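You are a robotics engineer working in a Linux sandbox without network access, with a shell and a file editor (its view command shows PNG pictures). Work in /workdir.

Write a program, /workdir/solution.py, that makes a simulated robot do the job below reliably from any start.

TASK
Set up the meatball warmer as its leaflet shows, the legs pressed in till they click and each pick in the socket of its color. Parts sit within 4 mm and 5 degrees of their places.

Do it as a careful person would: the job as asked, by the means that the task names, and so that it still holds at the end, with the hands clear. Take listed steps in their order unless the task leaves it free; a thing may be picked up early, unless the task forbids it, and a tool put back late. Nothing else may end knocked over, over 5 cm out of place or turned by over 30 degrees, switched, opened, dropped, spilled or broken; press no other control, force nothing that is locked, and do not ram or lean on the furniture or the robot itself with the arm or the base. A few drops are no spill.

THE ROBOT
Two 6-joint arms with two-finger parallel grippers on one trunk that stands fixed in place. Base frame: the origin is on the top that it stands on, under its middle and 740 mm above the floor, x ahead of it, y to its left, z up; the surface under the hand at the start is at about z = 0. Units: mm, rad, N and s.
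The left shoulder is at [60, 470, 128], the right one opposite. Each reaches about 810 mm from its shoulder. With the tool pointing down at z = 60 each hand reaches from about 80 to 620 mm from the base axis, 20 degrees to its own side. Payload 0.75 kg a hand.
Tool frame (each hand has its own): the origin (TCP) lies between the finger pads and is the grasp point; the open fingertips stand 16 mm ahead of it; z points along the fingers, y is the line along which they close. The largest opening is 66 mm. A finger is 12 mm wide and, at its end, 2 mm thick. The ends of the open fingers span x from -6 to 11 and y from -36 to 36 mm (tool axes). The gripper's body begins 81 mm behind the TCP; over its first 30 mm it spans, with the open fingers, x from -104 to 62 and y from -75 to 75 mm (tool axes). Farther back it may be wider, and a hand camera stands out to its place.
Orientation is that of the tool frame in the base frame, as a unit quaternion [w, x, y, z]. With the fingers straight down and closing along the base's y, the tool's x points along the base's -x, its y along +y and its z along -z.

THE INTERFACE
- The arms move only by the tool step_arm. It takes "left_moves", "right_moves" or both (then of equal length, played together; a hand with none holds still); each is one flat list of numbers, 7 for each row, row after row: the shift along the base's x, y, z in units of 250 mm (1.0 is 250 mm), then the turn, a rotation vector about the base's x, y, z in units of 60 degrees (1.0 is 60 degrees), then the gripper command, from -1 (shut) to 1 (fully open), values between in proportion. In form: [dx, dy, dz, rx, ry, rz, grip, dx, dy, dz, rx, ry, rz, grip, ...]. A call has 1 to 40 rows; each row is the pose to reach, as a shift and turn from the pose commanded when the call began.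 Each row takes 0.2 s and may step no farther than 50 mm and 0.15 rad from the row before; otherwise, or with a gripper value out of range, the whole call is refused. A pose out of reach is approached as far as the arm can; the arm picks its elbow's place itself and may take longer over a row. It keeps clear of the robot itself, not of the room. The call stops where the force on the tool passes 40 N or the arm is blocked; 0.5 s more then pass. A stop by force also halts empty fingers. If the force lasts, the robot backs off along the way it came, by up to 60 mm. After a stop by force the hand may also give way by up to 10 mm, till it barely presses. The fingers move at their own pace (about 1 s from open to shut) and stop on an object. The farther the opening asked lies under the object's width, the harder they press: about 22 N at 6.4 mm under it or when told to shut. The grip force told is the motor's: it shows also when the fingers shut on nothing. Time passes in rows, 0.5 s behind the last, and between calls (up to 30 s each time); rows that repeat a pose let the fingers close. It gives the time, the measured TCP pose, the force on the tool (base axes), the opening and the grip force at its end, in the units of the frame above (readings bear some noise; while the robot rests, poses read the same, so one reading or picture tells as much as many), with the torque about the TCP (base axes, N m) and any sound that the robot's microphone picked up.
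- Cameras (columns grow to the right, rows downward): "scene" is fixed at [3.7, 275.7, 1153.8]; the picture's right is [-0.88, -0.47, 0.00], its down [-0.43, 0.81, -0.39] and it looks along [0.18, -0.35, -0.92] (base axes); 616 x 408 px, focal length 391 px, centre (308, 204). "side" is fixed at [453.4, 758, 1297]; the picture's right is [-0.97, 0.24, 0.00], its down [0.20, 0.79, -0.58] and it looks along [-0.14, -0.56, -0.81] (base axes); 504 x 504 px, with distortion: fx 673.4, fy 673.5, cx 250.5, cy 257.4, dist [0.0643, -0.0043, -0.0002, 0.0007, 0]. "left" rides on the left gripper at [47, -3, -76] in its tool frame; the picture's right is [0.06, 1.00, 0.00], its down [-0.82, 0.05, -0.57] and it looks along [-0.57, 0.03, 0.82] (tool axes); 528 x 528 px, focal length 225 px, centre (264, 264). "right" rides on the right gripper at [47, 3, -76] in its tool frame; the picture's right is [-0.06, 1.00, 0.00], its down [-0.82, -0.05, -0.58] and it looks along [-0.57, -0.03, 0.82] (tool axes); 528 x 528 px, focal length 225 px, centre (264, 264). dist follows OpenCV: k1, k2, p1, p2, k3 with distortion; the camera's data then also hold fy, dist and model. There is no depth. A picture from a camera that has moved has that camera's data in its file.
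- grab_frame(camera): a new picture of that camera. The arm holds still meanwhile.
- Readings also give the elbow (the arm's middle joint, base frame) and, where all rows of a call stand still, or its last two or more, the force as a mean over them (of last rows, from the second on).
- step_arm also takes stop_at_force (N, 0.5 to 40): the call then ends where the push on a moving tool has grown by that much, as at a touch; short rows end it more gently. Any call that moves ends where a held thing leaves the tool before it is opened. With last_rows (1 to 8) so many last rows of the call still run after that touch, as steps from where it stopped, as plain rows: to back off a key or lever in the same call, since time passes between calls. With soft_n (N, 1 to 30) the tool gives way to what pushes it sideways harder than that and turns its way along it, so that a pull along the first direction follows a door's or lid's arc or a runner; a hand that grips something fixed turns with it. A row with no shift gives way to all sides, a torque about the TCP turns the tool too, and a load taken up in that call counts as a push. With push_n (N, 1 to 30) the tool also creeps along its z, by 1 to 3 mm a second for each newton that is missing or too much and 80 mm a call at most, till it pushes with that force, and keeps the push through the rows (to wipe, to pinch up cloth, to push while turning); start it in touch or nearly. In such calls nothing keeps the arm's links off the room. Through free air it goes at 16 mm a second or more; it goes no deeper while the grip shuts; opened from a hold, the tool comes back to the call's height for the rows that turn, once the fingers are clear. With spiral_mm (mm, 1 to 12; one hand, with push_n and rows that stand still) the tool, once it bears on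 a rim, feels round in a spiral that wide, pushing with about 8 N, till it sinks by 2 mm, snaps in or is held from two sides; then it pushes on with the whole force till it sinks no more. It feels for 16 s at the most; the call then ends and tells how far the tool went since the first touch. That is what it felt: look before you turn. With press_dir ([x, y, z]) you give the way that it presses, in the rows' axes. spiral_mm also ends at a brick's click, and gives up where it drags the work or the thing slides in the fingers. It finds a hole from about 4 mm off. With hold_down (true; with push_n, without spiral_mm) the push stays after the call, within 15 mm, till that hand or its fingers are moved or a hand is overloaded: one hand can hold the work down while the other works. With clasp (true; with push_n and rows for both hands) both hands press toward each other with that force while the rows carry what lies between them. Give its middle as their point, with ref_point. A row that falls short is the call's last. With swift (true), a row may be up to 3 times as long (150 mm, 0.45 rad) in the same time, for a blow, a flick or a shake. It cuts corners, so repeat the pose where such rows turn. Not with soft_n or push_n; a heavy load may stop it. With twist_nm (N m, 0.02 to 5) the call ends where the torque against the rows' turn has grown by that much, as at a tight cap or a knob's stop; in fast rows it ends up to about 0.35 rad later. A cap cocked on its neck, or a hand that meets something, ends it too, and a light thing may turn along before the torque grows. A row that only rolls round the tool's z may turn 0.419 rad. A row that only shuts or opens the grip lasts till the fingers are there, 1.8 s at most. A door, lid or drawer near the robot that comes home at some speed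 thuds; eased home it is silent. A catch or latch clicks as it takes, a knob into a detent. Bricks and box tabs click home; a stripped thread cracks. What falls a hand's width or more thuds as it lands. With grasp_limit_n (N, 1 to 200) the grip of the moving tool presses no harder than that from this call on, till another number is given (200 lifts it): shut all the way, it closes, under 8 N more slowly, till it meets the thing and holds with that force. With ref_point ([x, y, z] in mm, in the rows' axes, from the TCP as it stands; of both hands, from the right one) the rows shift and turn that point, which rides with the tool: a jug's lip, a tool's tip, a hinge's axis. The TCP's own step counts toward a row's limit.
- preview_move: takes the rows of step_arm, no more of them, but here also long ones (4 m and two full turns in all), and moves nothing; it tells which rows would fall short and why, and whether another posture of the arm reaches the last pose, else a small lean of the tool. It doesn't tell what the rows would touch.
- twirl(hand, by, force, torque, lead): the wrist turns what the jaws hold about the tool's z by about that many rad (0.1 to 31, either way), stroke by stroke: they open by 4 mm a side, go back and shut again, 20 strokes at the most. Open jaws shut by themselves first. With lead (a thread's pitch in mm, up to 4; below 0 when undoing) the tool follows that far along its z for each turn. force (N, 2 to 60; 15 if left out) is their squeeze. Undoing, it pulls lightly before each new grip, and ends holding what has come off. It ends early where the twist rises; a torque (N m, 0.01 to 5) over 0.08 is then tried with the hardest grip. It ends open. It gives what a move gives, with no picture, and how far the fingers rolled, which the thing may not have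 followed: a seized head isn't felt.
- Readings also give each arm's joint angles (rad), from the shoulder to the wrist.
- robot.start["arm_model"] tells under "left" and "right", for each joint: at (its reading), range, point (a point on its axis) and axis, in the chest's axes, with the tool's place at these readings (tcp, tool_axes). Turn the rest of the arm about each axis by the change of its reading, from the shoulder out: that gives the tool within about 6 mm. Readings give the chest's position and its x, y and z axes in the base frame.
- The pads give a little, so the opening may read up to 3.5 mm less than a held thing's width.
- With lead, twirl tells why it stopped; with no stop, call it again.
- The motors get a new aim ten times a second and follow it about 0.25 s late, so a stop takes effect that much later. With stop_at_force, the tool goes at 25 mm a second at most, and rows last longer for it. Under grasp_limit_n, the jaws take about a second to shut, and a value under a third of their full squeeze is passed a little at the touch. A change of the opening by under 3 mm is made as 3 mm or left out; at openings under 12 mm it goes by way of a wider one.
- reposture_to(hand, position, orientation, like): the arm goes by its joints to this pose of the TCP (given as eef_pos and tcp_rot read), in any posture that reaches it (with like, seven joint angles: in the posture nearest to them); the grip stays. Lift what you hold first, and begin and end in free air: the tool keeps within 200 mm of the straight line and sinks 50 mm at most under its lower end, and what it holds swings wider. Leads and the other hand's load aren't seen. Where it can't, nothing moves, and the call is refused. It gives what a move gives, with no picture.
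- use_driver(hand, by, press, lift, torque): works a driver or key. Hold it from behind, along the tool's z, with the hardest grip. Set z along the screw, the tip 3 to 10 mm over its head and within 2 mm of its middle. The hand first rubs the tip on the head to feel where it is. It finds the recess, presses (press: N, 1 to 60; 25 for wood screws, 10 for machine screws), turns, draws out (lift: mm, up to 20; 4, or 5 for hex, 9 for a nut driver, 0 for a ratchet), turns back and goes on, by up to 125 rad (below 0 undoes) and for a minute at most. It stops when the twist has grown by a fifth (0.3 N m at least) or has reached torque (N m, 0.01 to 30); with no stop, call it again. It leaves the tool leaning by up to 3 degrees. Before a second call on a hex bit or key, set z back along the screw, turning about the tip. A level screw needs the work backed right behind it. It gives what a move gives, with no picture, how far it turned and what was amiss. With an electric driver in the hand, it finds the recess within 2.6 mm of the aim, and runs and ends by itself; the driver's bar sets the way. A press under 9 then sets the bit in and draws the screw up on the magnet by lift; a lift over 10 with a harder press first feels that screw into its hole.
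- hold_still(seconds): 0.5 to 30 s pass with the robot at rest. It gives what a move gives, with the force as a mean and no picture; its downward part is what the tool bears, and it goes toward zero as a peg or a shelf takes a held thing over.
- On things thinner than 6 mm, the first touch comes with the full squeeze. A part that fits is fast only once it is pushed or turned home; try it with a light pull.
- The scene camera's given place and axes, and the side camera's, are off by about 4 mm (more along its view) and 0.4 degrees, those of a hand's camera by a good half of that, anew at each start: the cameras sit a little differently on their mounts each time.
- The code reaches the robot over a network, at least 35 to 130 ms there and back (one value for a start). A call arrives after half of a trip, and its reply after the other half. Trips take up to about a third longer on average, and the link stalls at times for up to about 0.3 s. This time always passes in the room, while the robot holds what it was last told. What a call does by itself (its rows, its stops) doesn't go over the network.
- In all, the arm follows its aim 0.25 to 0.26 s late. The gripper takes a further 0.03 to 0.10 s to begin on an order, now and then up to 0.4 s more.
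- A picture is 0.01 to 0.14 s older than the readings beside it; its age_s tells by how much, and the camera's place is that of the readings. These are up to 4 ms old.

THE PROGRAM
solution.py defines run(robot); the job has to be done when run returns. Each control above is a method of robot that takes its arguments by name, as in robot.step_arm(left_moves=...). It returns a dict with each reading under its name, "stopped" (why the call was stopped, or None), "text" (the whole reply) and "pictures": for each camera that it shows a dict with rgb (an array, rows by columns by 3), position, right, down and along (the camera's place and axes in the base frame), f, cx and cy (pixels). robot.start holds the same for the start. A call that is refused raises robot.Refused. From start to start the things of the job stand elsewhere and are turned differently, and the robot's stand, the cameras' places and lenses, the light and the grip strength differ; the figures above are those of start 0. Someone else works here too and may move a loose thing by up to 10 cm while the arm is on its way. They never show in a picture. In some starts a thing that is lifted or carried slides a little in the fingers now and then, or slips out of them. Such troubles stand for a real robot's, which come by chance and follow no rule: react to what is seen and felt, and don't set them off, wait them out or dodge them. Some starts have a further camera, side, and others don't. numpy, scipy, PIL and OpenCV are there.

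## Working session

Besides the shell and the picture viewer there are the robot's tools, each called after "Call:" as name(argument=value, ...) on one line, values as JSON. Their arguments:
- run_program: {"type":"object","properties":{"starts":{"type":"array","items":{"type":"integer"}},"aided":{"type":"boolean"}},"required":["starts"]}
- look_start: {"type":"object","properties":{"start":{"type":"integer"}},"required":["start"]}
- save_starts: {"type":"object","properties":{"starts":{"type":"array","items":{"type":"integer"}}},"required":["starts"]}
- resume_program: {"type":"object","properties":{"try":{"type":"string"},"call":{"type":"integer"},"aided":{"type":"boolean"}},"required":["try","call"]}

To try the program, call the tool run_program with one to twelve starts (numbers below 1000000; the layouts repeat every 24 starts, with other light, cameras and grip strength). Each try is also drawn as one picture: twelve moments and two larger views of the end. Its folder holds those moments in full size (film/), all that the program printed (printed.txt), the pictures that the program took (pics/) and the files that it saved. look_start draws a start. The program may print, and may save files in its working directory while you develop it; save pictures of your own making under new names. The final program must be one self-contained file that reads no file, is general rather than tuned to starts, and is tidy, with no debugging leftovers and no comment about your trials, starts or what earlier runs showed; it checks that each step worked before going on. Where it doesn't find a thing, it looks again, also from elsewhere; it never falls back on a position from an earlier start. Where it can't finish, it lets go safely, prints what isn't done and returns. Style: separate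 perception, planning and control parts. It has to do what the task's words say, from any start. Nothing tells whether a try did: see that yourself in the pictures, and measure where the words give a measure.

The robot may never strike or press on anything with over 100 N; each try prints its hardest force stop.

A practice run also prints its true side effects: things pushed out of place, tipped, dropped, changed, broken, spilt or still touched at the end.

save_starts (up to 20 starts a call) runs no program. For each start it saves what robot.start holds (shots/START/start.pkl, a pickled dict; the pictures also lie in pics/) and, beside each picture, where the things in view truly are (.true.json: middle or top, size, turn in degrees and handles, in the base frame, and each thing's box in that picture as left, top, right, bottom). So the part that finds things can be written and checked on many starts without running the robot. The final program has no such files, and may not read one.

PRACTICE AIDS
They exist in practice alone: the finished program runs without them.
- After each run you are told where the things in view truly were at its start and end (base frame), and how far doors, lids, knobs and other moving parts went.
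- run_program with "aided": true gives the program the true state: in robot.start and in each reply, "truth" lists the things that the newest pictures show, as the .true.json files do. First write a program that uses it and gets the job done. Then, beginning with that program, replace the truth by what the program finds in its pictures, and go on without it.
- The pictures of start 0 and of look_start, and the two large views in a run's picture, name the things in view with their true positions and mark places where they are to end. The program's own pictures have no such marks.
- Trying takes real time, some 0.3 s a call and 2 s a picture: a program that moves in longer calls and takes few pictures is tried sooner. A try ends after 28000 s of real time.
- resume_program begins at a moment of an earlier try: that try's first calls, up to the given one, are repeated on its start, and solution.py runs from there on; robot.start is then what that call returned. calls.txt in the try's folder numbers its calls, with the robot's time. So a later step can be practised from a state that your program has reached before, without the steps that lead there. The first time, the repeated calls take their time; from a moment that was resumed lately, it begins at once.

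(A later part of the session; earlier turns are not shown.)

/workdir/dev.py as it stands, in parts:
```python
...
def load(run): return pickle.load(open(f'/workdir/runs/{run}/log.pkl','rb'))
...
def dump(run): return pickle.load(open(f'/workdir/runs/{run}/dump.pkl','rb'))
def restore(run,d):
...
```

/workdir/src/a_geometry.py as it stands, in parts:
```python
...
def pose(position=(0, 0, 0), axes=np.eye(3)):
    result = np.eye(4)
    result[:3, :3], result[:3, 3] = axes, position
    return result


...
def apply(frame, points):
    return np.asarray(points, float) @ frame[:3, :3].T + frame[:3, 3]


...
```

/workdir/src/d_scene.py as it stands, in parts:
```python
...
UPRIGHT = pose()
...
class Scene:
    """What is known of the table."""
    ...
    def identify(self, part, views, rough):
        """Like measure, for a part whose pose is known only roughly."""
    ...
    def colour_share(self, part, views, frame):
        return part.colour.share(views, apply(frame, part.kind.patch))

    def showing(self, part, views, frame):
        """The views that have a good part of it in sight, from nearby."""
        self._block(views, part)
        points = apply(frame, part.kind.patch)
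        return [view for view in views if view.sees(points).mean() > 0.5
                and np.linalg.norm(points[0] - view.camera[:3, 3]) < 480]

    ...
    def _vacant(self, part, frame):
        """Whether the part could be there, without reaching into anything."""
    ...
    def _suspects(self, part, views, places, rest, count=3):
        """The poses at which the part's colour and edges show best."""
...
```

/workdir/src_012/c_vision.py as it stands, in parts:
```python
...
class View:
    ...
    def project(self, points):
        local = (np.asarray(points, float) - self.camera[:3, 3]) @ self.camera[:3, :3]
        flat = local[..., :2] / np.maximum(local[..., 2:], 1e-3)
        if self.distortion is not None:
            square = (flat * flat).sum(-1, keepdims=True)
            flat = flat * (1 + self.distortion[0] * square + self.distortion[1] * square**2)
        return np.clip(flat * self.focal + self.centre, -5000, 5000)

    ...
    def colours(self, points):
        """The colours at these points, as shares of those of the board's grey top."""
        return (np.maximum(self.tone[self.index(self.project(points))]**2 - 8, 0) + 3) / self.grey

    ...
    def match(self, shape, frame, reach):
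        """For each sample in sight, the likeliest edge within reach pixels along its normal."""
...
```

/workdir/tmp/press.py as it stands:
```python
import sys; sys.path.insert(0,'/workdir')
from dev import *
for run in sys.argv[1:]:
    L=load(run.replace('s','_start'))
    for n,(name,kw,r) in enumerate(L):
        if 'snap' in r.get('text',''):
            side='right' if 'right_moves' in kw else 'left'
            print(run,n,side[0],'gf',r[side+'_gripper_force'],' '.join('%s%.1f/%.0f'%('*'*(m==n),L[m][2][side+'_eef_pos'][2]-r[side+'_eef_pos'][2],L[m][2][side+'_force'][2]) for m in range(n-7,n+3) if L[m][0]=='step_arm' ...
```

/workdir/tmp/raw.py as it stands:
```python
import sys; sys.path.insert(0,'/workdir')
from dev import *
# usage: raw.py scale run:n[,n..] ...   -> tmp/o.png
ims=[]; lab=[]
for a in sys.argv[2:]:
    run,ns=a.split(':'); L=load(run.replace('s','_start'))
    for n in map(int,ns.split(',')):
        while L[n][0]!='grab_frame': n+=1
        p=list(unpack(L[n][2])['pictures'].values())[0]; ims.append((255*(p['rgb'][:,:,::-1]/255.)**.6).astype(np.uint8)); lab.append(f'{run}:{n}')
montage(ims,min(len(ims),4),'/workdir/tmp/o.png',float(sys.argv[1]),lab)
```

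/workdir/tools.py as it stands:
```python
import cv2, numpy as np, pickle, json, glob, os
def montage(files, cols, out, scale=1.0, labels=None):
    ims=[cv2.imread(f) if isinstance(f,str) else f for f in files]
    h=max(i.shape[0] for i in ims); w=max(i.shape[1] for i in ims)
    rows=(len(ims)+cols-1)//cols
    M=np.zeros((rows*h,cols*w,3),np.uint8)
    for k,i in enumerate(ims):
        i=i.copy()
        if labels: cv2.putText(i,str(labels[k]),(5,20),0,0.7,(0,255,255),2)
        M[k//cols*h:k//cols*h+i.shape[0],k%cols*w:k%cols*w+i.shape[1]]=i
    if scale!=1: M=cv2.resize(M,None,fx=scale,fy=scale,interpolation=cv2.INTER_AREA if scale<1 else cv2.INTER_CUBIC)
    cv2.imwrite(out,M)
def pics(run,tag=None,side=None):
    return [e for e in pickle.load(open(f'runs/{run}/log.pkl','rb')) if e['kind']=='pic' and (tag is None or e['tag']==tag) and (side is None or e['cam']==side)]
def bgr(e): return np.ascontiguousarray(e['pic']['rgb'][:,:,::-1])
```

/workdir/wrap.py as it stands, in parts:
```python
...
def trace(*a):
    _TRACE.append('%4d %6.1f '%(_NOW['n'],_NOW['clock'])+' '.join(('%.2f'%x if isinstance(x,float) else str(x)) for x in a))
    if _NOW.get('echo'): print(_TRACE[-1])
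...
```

View /workdir/tmp/o.png

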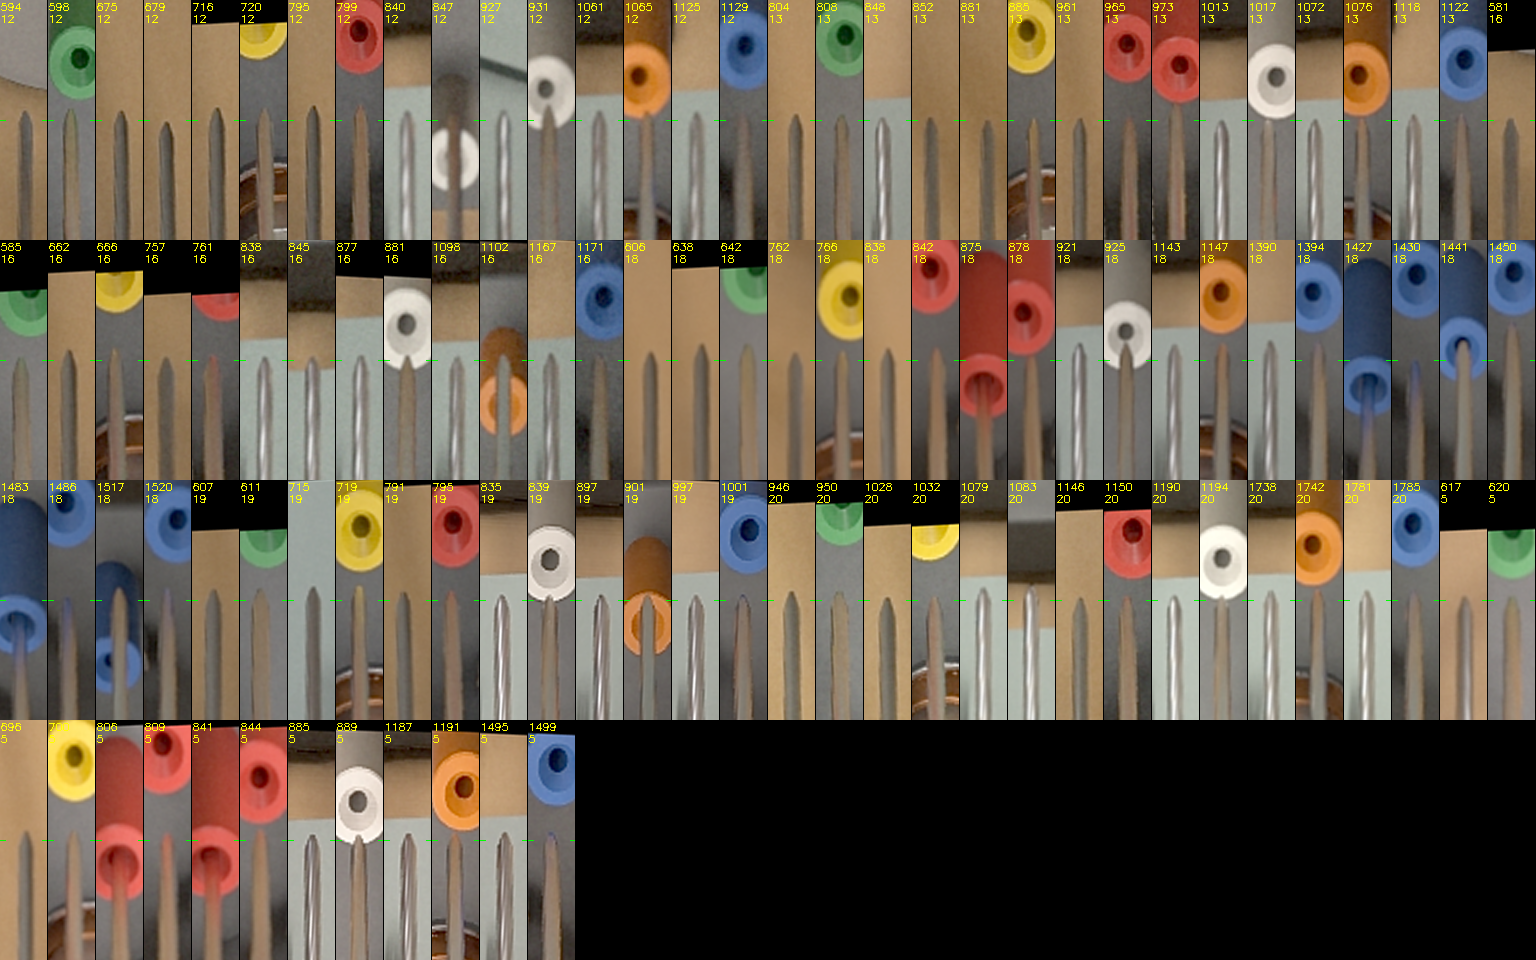

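```bash
cd /workdir && cat > tmp/t.sh <<'E'
grep -v -e register -e preview /workdir/runs/${4:-013}_start$1/trace.txt | awk -v a=$2 -v b=$3 '$1>=a && $1<=b' | cut -c1-5,13-165
E
echo 13; bash tmp/t.sh 13 350 465 | grep -v -e colour -e "measure leg"; python3 tmp/press.py 013s12 013s13 013s16 013s19 013s20 | cut -c1-150
```

```text
13
 350 LOCATED leg right [65.9 -0.2 23.6] tilt [-0. -0.] yaw 45.09
 350   plan right 2.47 grasp 0 to [399.7 -50.8  22.3] [0. 0. 1.] q [0.9 0.7 0.9 0.  1.5 0.2]
 358     home_in 4 [0.3 0.2 3.3] [-0.1 -0.3  0. ]
 361   GRABBED leg width 5.80 in hand [ 0.4 -0.4 -0.2 -0.2  0.2  0.3]
 367 step_arm heard: snap
 370 step_arm stopped in row 3 (right hand): the held thing left the tool; the commanded pose is now the measured one
 370 TROUBLE in press the right arm was stopped (stopped in row 3 (right hand): the held thing left the tool; the commanded pose is now the measured one)
 370 TROUBLE in advance the right arm was stopped (stopped in row 3 (right hand): the held thing left the tool; the commanded pose is now the measured one)
 370   RECOVERED 0
 377 LOCATED leg right [66.1  0.  22.2] tilt [ 0.1 -0. ] yaw 45.10
 377   plan right 2.47 grasp 0 to [399.7 -50.8  22.3] [0. 0. 1.] q [0.9 0.7 0.9 0.  1.5 0.2]
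 384     home_in 3 [-0.1  0.3  2.3] [-0.   0.1 -0. ]
 387   GRABBED leg width 5.80 in hand [-0.6 -0.1  0.2 -0.1  0.4 -0.2]
 400 step_arm stops so far: 1, the hardest at 40 N|stopped in row 11 (right hand): the force on the tool passed its limit at 40 N (the readings are from after
 400 TROUBLE in press the right arm was stopped (stopped in row 11 (right hand): the force on the tool passed its limit at 40 N (the readings are from after t
 400 TROUBLE in advance the right arm was stopped (stopped in row 11 (right hand): the force on the tool passed its limit at 40 N (the readings are from after
 401 step_arm stops so far: 1, the hardest at 40 N
 402 step_arm stops so far: 1, the hardest at 40 N
 403 step_arm stops so far: 1, the hardest at 40 N
 403   RECOVERED 3
 404 step_arm stops so far: 1, the hardest at 40 N
 406 step_arm stops so far: 1, the hardest at 40 N
 409 step_arm stops so far: 1, the hardest at 40 N
 410 LOCATED leg right [65.9 -0.2 22.2] tilt [0.2 0.1] yaw 45.16
 410   plan right 2.48 grasp 0 to [399.7 -50.8  22.3] [0. 0. 1.] q [0.9 0.7 0.9 0.  1.5 0.2]
 412 step_arm stops so far: 1, the hardest at 40 N
 414 step_arm stops so far: 1, the hardest at 40 N
 415 step_arm stops so far: 1, the hardest at 40 N
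 416 step_arm stops so far: 1, the hardest at 40 N
 417 step_arm stops so far: 1, the hardest at 40 N
 417     home_in 3 [-0.1  0.   3.1] [ 0.1  0.1 -0.1]
 418 step_arm stops so far: 1, the hardest at 40 N
 419 step_arm stops so far: 1, the hardest at 40 N
 420 step_arm stops so far: 1, the hardest at 40 N
 420   GRABBED leg width 5.80 in hand [-0.2  0.1  0.1  0.   0.1 -0.4]
 421 step_arm stops so far: 1, the hardest at 40 N
 422 step_arm stops so far: 1, the hardest at 40 N
 423 step_arm stops so far: 1, the hardest at 40 N
 424 step_arm stops so far: 1, the hardest at 40 N
 425 step_arm stops so far: 1, the hardest at 40 N
 426 step_arm stops so far: 1, the hardest at 40 N
 427 step_arm stops so far: 1, the hardest at 40 N
 428 step_arm stops so far: 1, the hardest at 40 N
 429 step_arm stops so far: 1, the hardest at 40 N
 430 step_arm stops so far: 1, the hardest at 40 N
 431 step_arm stops so far: 2, the hardest at 40 N|stopped in row 9 (right hand): the force on the tool passed its limit at 40 N (the readings are from after 
 431 TROUBLE in press the right arm was stopped (stopped in row 9 (right hand): the force on the tool passed its limit at 40 N (the readings are from after th
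 431 TROUBLE in advance the right arm was stopped (stopped in row 9 (right hand): the force on the tool passed its limit at 40 N (the readings are from after 
 432 step_arm stops so far: 2, the hardest at 40 N
 433 step_arm stops so far: 2, the hardest at 40 N
 434 step_arm stops so far: 2, the hardest at 40 N
 434   RECOVERED 3
 435 step_arm stops so far: 2, the hardest at 40 N
 437 step_arm stops so far: 2, the hardest at 40 N
 440 step_arm stops so far: 2, the hardest at 40 N
 441 LOCATED leg right [65.9 -0.3 22.3] tilt [0.2 0.3] yaw 45.16
 441   plan right 2.49 grasp 0 to [399.7 -50.8  22.3] [0. 0. 1.] q [0.9 0.7 0.9 0.  1.5 0.2]
 443 step_arm stops so far: 2, the hardest at 40 N
 445 step_arm stops so far: 2, the hardest at 40 N
 446 step_arm stops so far: 2, the hardest at 40 N
 447 step_arm stops so far: 2, the hardest at 40 N
 448 step_arm stops so far: 2, the hardest at 40 N
 449 step_arm stops so far: 2, the hardest at 40 N
 450 step_arm stops so far: 2, the hardest at 40 N
 451 step_arm stops so far: 2, the hardest at 40 N
 452 step_arm stops so far: 2, the hardest at 40 N
 452     home_in 7 [-0.3 -0.5 -0.9] [-0.1  0.1  0.1]
 453 step_arm stops so far: 2, the hardest at 40 N
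 454 step_arm stops so far: 2, the hardest at 40 N
 455 step_arm stops so far: 2, the hardest at 40 N
 455   GRABBED leg width 5.80 in hand [-0.4  0.1  0.2  0.   0.  -0.4]
 456 step_arm stops so far: 2, the hardest at 40 N
 457 step_arm stops so far: 2, the hardest at 40 N
 458 step_arm stops so far: 2, the hardest at 40 N
 459 step_arm stops so far: 2, the hardest at 40 N
 460 step_arm stops so far: 2, the hardest at 40 N
 461 step_arm stops so far: 2, the hardest at 40 N
 462 step_arm stops so far: 2, the hardest at 40 N
 463 step_arm stops so far: 2, the hardest at 40 N
 464 step_arm stops so far: 2, the hardest at 40 N
 465 step_arm stops so far: 2, the hardest at 40 N
013s12 309 r gf 25.0 2.4/4 2.2/1 2.5/-4 1.9/13 1.8/13 1.6/15 1.5/14 *0.0/15 0.0/-1 0.2/-0 ['heard: snap']
013s12 367 r gf 25.1 1.0/10 1.2/-4 1.0/12 0.8/13 0.8/13 0.8/18 0.8/16 *0.0/16 0.1/-10 0.2/-2 ['heard: snap']
013s12 421 r gf 24.8 9.8/-2 8.9/-1 4.7/5 0.9/5 1.1/10 1.2/1 0.6/10 *0.0/16 0.0/1 0.1/-1 ['heard: snap']
013s13 306 r gf 33.3 1.7/4 1.5/1 1.5/1 1.7/14 1.5/15 1.5/11 1.1/18 *0.0/14 0.1/5 -0.2/6 ['heard: snap']
013s13 367 r gf 32.8 1.4/5 0.8/2 0.9/8 0.7/12 0.6/15 0.7/16 0.7/11 *0.0/17 0.1/3 -1.3/-0 ['heard: snap']
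013s13 525 r gf 32.4 10.7/-2 4.1/5 2.2/4 1.5/6 1.5/8 1.1/12 0.9/14 *0.0/17 0.1/-1 0.2/3 ['heard: snap']
013s16 294 r gf 26.7 1.9/14 1.9/17 2.0/19 1.8/16 1.1/21 1.0/22 0.8/25 *0.0/28 0.1/-7 -0.1/2 ['heard: snap']
013s16 352 r gf 26.8 4.7/4 2.5/-1 2.6/1 2.3/0 2.0/12 1.6/15 1.6/14 *0.0/17 0.0/7 0.6/-5 ['heard: snap']
013s16 405 r gf 27.0 11.2/5 9.7/4 4.1/4 1.3/5 1.3/5 1.2/2 1.0/12 *0.0/19 0.1/4 0.3/3 ['heard: snap']
013s19 319 l gf 29.7 8.3/1 3.8/4 1.0/5 0.8/8 0.8/10 0.7/14 0.8/17 *0.0/14 0.0/1 0.1/1 ['heard: snap']
013s19 378 r gf 30.0 1.7/2 1.6/2 1.6/2 1.3/4 0.9/12 0.8/11 0.7/15 *0.0/17 0.3/1 0.8/0 ['heard: snap']
013s19 434 r gf 30.3 10.3/5 3.7/4 2.3/3 1.7/8 1.8/10 1.4/13 1.3/13 *0.0/13 0.2/6 0.3/3 ['heard: snap']
013s20 329 r gf 33.1 2.3/2 2.6/-2 3.0/-1 3.1/0 2.8/-0 2.3/12 1.7/16 *0.0/17 -0.1/-1 0.1/-2 ['heard: snap']
013s20 393 r gf 32.8 8.0/2 3.3/2 1.0/3 1.1/2 1.4/-1 1.0/13 0.9/17 *0.0/17 -0.2/1 -0.2/3 ['heard: snap']
013s20 447 r gf 33.1 10.5/-2 4.1/3 1.0/4 0.9/6 0.9/4 0.9/10 0.6/14 *0.0/18 -0.2/0 -0.2/1 ['heard: snap']
```

```bash
cd /workdir && echo 20; bash tmp/t.sh 20 450 620 | grep -v -e colour | head -50; for s in 12 13 15 16 18 19 20 5; do awk '/DONE lid/{exit} /GRABBED/{n=$4$5} / load /{gsub(/[\[\]]/," "); if (($4^2+$5^2+$6^2)>4 || ($7^2+$8^2+$9^2)>6) print s,$1,n,$4,$5,$6,$7,$8,$9}' s=$s runs/013_start$s/trace.txt; done | head -30
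```

```text
20
 450     PRESS True 17
 450 DONE leg 0.00
 458       measure pot ring 2 merit 0.77 moved [-1.2 -0.1  0.1] [ 0.1 -0.4 -0.2]
 458 LOCATED pot ring left [-120.9  427.5    7.9] tilt [-2.   8.6] yaw 36.85
 458   plan left 2.93 grasp 22 to [344.4 -48.   84.8] [0. 0. 1.] q [-0.6 -0.3  2.6  0.1  0.7 -1.4]
 461       measure pot ring 3 merit 0.74 moved [ 0.1 -0.   0.4] [0.5 0.3 0. ]
 461       measure pot ring 1 merit 0.76 moved [ 0.1 -0.3  0.4] [-0.1  0.4 -0.1]
 465     home_in 3 [ 0.3 -0.2  2.1] [ 0.1 -0.  -0.1]
 468   GRABBED pot ring width 16.40 in hand [-0.3 -0.1 -0.3 -0.1  0.   0.9]
 470       measure pot ring 1 merit 0.72 moved [ 1.  -0.3 -3.1] [-2.6 -0.4 -2.5]
 470       measure pot ring 1 merit 0.72 moved [ 1.  -0.4 -3. ] [-2.7 -0.2 -2.7]
 470     load [ 1.3  0.2  0.4  2.9 -0.4  2.9] width 16.40 q [-0.6 -0.3  2.6  0.1  0.8 -1.4]
 472 step_arm stopped in row 6 (left hand): the held thing left the tool; the commanded pose is now the measured one
 472 TROUBLE in travel the left arm was stopped (stopped in row 6 (left hand): the held thing left the tool; the commanded pose is now the measured one)
 472 TROUBLE in put the left arm was stopped (stopped in row 6 (left hand): the held thing left the tool; the commanded pose is now the measured one)
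 472 TROUBLE in advance the left arm was stopped (stopped in row 6 (left hand): the held thing left the tool; the commanded pose is now the measured one)
 476   RECOVERED 4
 483   SEARCH pot ring 2 (array([229.9, 386.4,   9.6]), array([-0. ,  0.1,  1. ]))
 489       measure pot ring 2 merit 0.78 moved [-0.3 -0.2  1.5] [-1.  -0.3 -0.2]
 489 LOCATED pot ring left [-120.1  429.4    7.9] tilt [-1.4  8.5] yaw 35.53
 489   plan left 3.08 grasp 23 to [344.4 -48.   84.8] [0. 0. 1.] q [-0.8 -0.3  2.6  0.4  0.7 -1.8]
 492       measure pot ring 3 merit 0.72 moved [-0.  -0.1  0.4] [0.4 0.1 0. ]
 492       measure pot ring 1 merit 0.74 moved [-0.  -0.6  0.8] [-0.1  0.6 -0.2]
 496     home_in 3 [ 0.3 -0.5  2.6] [0.2 0.1 0. ]
 499   GRABBED pot ring width 16.40 in hand [ 0.8 -0.  -0.6  0.2  0.2  1.2]
 501       measure pot ring 1 merit 0.71 moved [ 1.4 -0.2 -2.8] [-2.9 -1.  -2.5]
 501       measure pot ring 1 merit 0.72 moved [ 1.4 -0.2 -2.7] [-3.1 -1.  -2.6]
 501     load [ 2.1  0.2 -0.6  3.9 -0.8  2.5] width 16.40 q [-0.8 -0.3  2.6  0.4  0.8 -1.8]
 505       measure pot ring 1 merit 0.26 moved [ 0.4  2.1 -1.5] [-0.9 -1.9  0.9]
 505       measure pot ring 1 merit 0.27 moved [ 1.1  2.3 -2.1] [-0.8 -8.9 -1.5]
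 505     load [ 2.1  0.2 -0.6  3.9 -0.8  2.5] width 16.80 q [-1.   0.5  1.2 -0.3  1.3  1. ]
 506 step_arm stopped in row 4 (left hand): the held thing left the tool; the commanded pose is now the measured one
 506 TROUBLE in home_in the left arm was stopped (stopped in row 4 (left hand): the held thing left the tool; the commanded pose is now the measured one)
 506 TROUBLE in put the left arm was stopped (stopped in row 4 (left hand): the held thing left the tool; the commanded pose is now the measured one)
 506 TROUBLE in advance the left arm was stopped (stopped in row 4 (left hand): the held thing left the tool; the commanded pose is now the measured one)
 510   RECOVERED 4
 517   SEARCH pot ring 2 None
 523   SEARCH pot ring 2 None
 559   SEARCH pot ring 12 None
 598   SEARCH pot ring 24 None
 598 TROUBLE in locate the pot ring is nowhere to be seen
 598 TROUBLE in advance the pot ring is nowhere to be seen
 598   RECOVERED 0
 604   SEARCH pot ring 2 None
 610   SEARCH pot ring 2 None
12 150 candlecup -0.1 -0.1 -2.1 -0.3 -0.3 -0.
12 228 tealight 1.6 -0.1 -2.1 0.1 -0. 0.2
13 584 potring 0.7 0.7 0.3 -0.6 -0.1 -2.5
13 587 potring 0.9 0.8 0.5 -0.9 -0.2 -2.4
13 621 potwidth 0. 0.3 -0.4 -2.9 -0.6 1.4
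13 624 potwidth 0.2 0.6 -0.9 -2.9 -0.6 1.4
15 192 tealight 1.3 0.1 -1.9 0.1 0.1 -0.4
16 222 tealight 0.3 -0.1 -2.1 -0.3 0.2 0.
16 428 potring 0.4 0.1 -0.5 -0.6 0.1 -2.8
16 431 potring 0.6 -0. -1. -1. -0.3 -2.8
18 114 candlecup 1.8 -0.2 -1.1 -1.5 -2.1 -0.1
18 189 tealight 2. -0.2 -1.4 0.3 1. 0.
18 393 legwidth 0.7 -0.1 -2.3 -0.4 -1.3 0.2
18 396 legwidth 0.7 -0.1 -2. -0.3 -0.8 0.2
18 452 potring -1.8 0.7 -0.7 0.2 -0.2 3.6
18 455 potring -1.8 0.7 -1. 0. -0.6 3.6
18 496 potwidth 0.7 1.1 -0.3 -2.8 0.6 0.9
18 499 potwidth 0.8 0.8 -0.4 -2.6 0.2 0.8
18 535 lidwidth -2.4 0.5 0.3 -0.1 -0.4 0.
18 538 lidwidth -2.3 0.4 0.3 -0.2 -0.2 0.
20 125 candlecup -1.3 -0.2 0. 0.7 -2.7 0.1
20 194 tealight -0.6 -0.3 -1.9 -0.6 0.5 0.
20 197 tealight -0.6 -0.2 -2.1 -0.6 0.6 0.
20 470 potring 1.3 0.2 0.4 2.9 -0.4 2.9
20 501 potring 2.1 0.2 -0.6 3.9 -0.8 2.5
20 505 potring 2.1 0.2 -0.6 3.9 -0.8 2.5
20 797 potring -0.2 0.2 -1.6 -0. 0.6 2.4
20 836 potwidth 0.5 0.5 -1.9 -2.8 -0.4 0.7
20 839 potwidth 0.6 0.5 -1.8 -3. -0.2 0.9
20 876 lidwidth 0.5 0.2 3. -0.3 -0.2 0.
```

```bash
cd /workdir && cat > tmp/truth.py <<'E'
import sys; sys.path.insert(0,'/workdir')
from dev import *
L=load(sys.argv[1].replace('s','_start')); last=None
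for n,(name,kw,r) in enumerate(L):
    if int(sys.argv[3])<=n<=int(sys.argv[4]) and name=='grab_frame' and r.get('truth'):
        k=[(t['centre'],t['tilt'],t['yaw']) for t in r['truth'] if sys.argv[2] in t['name']]
        if k and k!=last: print(n,k); last=k
E
python3 tmp/truth.py 013s20 ring 450 830; cat tmp/calls.py | head -12; python3 tmp/calls.py 013s20 468 474 left | cut -c1-170; python3 tmp/calls.py 013s20 499 510 left | cut -c1-170; python3 tmp/raw.py 0.75 013s20:470,501,505,513
```

```text
455 [([216.0, 370.0, 15.0], 9, -173.0)]
470 [([216.0, 371.0, 30.0], 11, -175.0)]
480 [([217.0, 372.0, 15.0], 9, -174.0)]
492 [([217.0, 372.0, 15.0], 8, -174.0)]
501 [([217.0, 372.0, 30.0], 11, -176.0)]
505 [([328.0, -29.0, 90.0], 15, 33.0)]
514 [([339.0, -34.0, 71.0], 35, 44.0)]
794 [([338.0, -35.0, 84.0], 36, 43.0)]
797 [([329.0, -42.0, 118.0], 1, 31.0)]
810 [([331.0, -44.0, 90.0], 0, 30.0)]
import sys; sys.path.insert(0,'/workdir')
from dev import *
np.set_printoptions(precision=1)
run=sys.argv[1].replace('s','_start'); L=load(run); a,b=map(int,sys.argv[2:4]); side=sys.argv[4] if len(sys.argv)>4 else 'right'
for n in range(a,b+1):
    name,kw,r=L[n]
    if name=='preview_move': continue
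    if name=='grab_frame':
        t=[(x['name'],np.round(x['centre'],1).tolist(),x.get('tilt')) for x in r.get('truth',[]) if len(sys.argv)>5 and sys.argv[5] in x['name']]
        print(n,'pic',t if t else ''); continue
    R=np.reshape(kw.get(side+'_moves',[0]*7),(-1,7))
    print(n,name[:4],'%.1f'%r['clock'],len(R),'cmd',R[-1,:3]*250,'g%.0f'%(33*(R[-1,6]+1)),'pos',np.array(r[side+'_eef_pos']),'w',r[side+'_width'],'gf',r[side+'_gripper_force'],'F',np.array(r[side+'_force']),(r['stopped'] or '')[:60],*[l for l in r['text'].split('\n') if 'heard' in l])
468 step 641.3 1 cmd [0. 0. 0.] g0 pos [246.4 343.4  33.9] w 16.4 gf 32.7 F [ 0.2 -0.4  5.7] 
469 step 643.1 6 cmd [ 2.5 -2.3 25. ] g0 pos [245.8 344.5  51.7] w 16.4 gf 32.7 F [ 0.7 -0.8 -9.7] 
470 pic 
472 step 645.8 26 cmd [  17.6 -169.9   66.1] g0 pos [244.5 343.3 113.3] w 0.0 gf 26.2 F [ 2.2 -1.6  0.9] stopped in row 6 (left hand): the held thing left the tool; 
473 step 646.6 1 cmd [0. 0. 0.] g0 pos [244.4 343.3 113.3] w 0.0 gf 25.6 F [ 2.4 -2.3  1.6] 
474 step 647.5 1 cmd [ 1.9 -1.5  4.2] g0 pos [244.6 343.4 114.1] w 0.0 gf 25.5 F [ 0.9 -0.6 -3.3] 
499 step 691.7 1 cmd [0. 0. 0.] g0 pos [247.1 345.6  34.4] w 16.4 gf 33.0 F [-0.2 -1.9  6.1] 
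500 step 693.5 6 cmd [ 2.5 -3.3 25.1] g0 pos [246.  346.1  52.5] w 16.4 gf 32.9 F [ 1.1  0.  -9.5] 
501 pic 
503 step 699.7 25 cmd [  18.7 -164.6   65.2] g0 pos [265.2 184.1 117.1] w 16.8 gf 32.9 F [-4.6  6.1 -2.1] 
504 step 705.3 25 cmd [  23.6 -200.    10. ] g0 pos [290.2  -9.5 122.2] w 16.8 gf 32.6 F [-15.   29.7   0.7] 
505 pic 
506 step 707.6 4 cmd [ 0.4 -8.5 11.2] g0 pos [291.2 -25.6 131.6] w 0.0 gf 25.9 F [ 0.2  0.  -0.7] stopped in row 4 (left hand): the held thing left the tool; 
507 step 708.4 1 cmd [0. 0. 0.] g0 pos [291.2 -25.5 131.6] w 0.0 gf 26.0 F [ 1.3 -0.7 -1.5] 
508 step 709.2 1 cmd [ 0.9 -1.4  7. ] g0 pos [291.1 -25.6 134.2] w 0.0 gf 26.0 F [-3.9  6.4 -3.6] 
509 step 710.4 1 cmd [0. 0. 0.] g30 pos [292.2 -25.9 134.2] w 30.1 gf 0.1 F [ 1.9 -3.6 -1. ] 
510 step 713.6 13 cmd [-3.4  2.2 54.4] g30 pos [290.7 -25.  179.3] w 30.1 gf 0.3 F [ 0.3 -1.  -6.5] 
```

View /workdir/tmp/o.png

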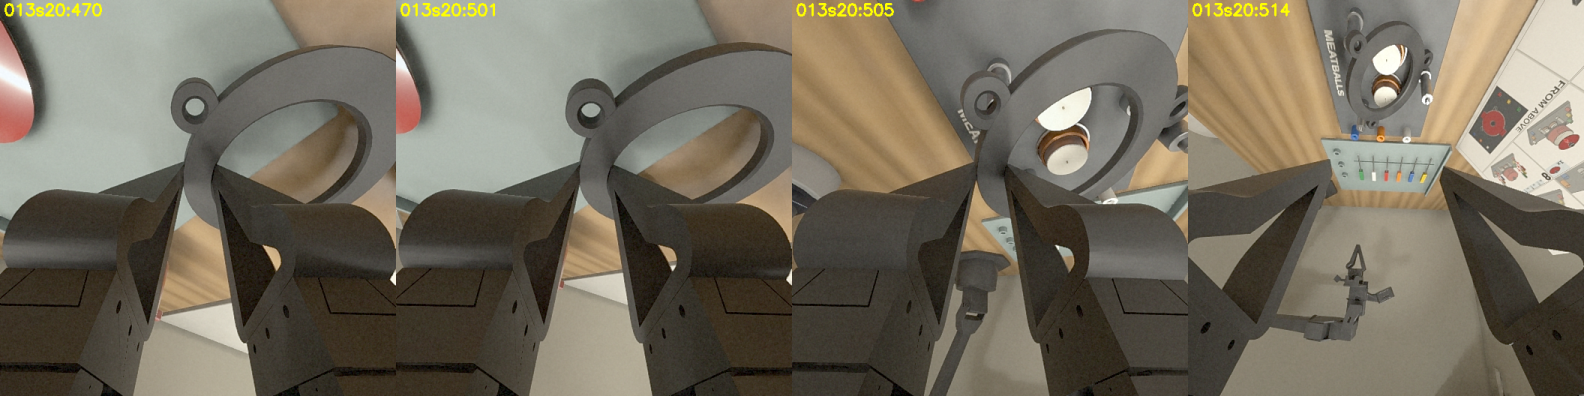

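```bash
cd /workdir && cat > tmp/w.py <<'E'
import sys,re,collections; sys.path.insert(0,'/workdir')
from dev import *
W=collections.defaultdict(list)
for s in (12,13,16,18,19,20,5):
    L=load(f'013_start{s}')
    for l in open(f'/workdir/runs/013_start{s}/trace.txt'):
        m=re.match(r' *(\d+) +\S+ +GRABBED (.*) width',l)
        if m and 'leg' not in l:
            n=int(m[1]); side='left' if 'left_moves' in L[n][1] else 'right'
            W[m[2].split()[-1]].append((L[n-1][2][side+'_force'][2],L[n+1][2][side+'_force'][2]))
for k,v in W.items(): v=np.array(v); print(k,len(v),np.median(v,0),'sum',np.median(v.sum(1)))
E
python3 tmp/w.py; python3 tmp/truth.py 013s15 "tea" 0 100 | tail -1; grep -e found -e SEARCH runs/013_start15/trace.txt | head -4 | cut -c1-330; python3 - <<'E'
import sys; sys.path.insert(0,'/workdir')
from dev import *
run='013_start15'; d=[d for d in dump(run) if d['n']>250][0]; sc,p,V=restore(run,d); print(d['n'],len(V))
c=np.array([402,-486,18.]); V=sc.showing(p,V,pose(c-[0,0,10]))[:8]; ims=[]
for v in V:
    u=v.project(c).astype(int); im=np.pad(v.rgb,((50,50),(50,50),(0,0)))[u[1]:u[1]+100,u[0]:u[0]+100,::-1]; ims.append((255*(im/255.)**.6).astype(np.uint8))
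montage(ims,8,'/workdir/tmp/o.png',2,[str(i) for i in range(len(ims))])
print([ (apply(f,p.kind.shape.centre).round(), round(sc.identify(p,V,f)[1],2)) for f in sc._suspects(p,V,Scene.PLACES,UPRIGHT)])
f,m=sc.identify(p,V,pose(c-[0,0,10])); print(m,apply(f,p.kind.shape.centre),f[:3,2],sc._vacant(p,f),sc.colour_share(p,V,f),sc.trays[1][:3,3],[v.colours(c+[0,0,10]).round(2) for v in V])
E
```

```text
cup 14 [ 4.85 -7.8 ] sum -2.8999999999999995
light 14 [ 3.95 -7.3 ] sum -3.35
ring 10 [ 4.8 -9.6] sum -5.299999999999999
pot 7 [  4.1 -11.5] sum -7.5
lid 7 [ 4.3 -8.9] sum -4.7
pick 79 [ 4.  -7.2] sum -3.1000000000000005
5 [([402.0, -486.0, 18.0], 32, 85.0), ([473.0, -463.0, 21.0], 0, 20.0)]
  92  101.5   SEARCH tea light 7 None
  92  101.5 found pot[414. 269.  44.] lid[296. 168.  29.] ring[183. 325.  15.] cup[ 320. -455.   19.] light[ 466. -465.   23.] cup[ 130. -274.   10.] lightNone leg[ 213. -310.   46.] leg[ 213. -365.   45.] leg[ 214. -255.   47.] pick[ 349. -324.   17.] pick[ 389. -324.   17.] pick[ 469. -326.   16.] pick[ 269. -324.   16.] pick[
 245  341.0   SEARCH tea light 12 None
 283  387.7   SEARCH tea light 24 None
283 24
[(array([ 398., -500.,   10.]), np.float64(0.61)), (array([522., -80.,  10.]), np.float64(0.34)), (array([518., -96.,  10.]), np.float64(0.31))]
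0.6119616262603251 [ 394.64 -488.08   20.76] [-0.02 -0.52  0.85] True 0.7169811320754716 [ 342.5  -351.14    0.1 ] [array([1.12, 1.07, 1.  ]), array([1.03, 1.  , 0.93]), array([1.88, 1.77, 1.55]), array([1.74, 1.65, 1.45]), array([1.26, 1.17, 0.99])]
```

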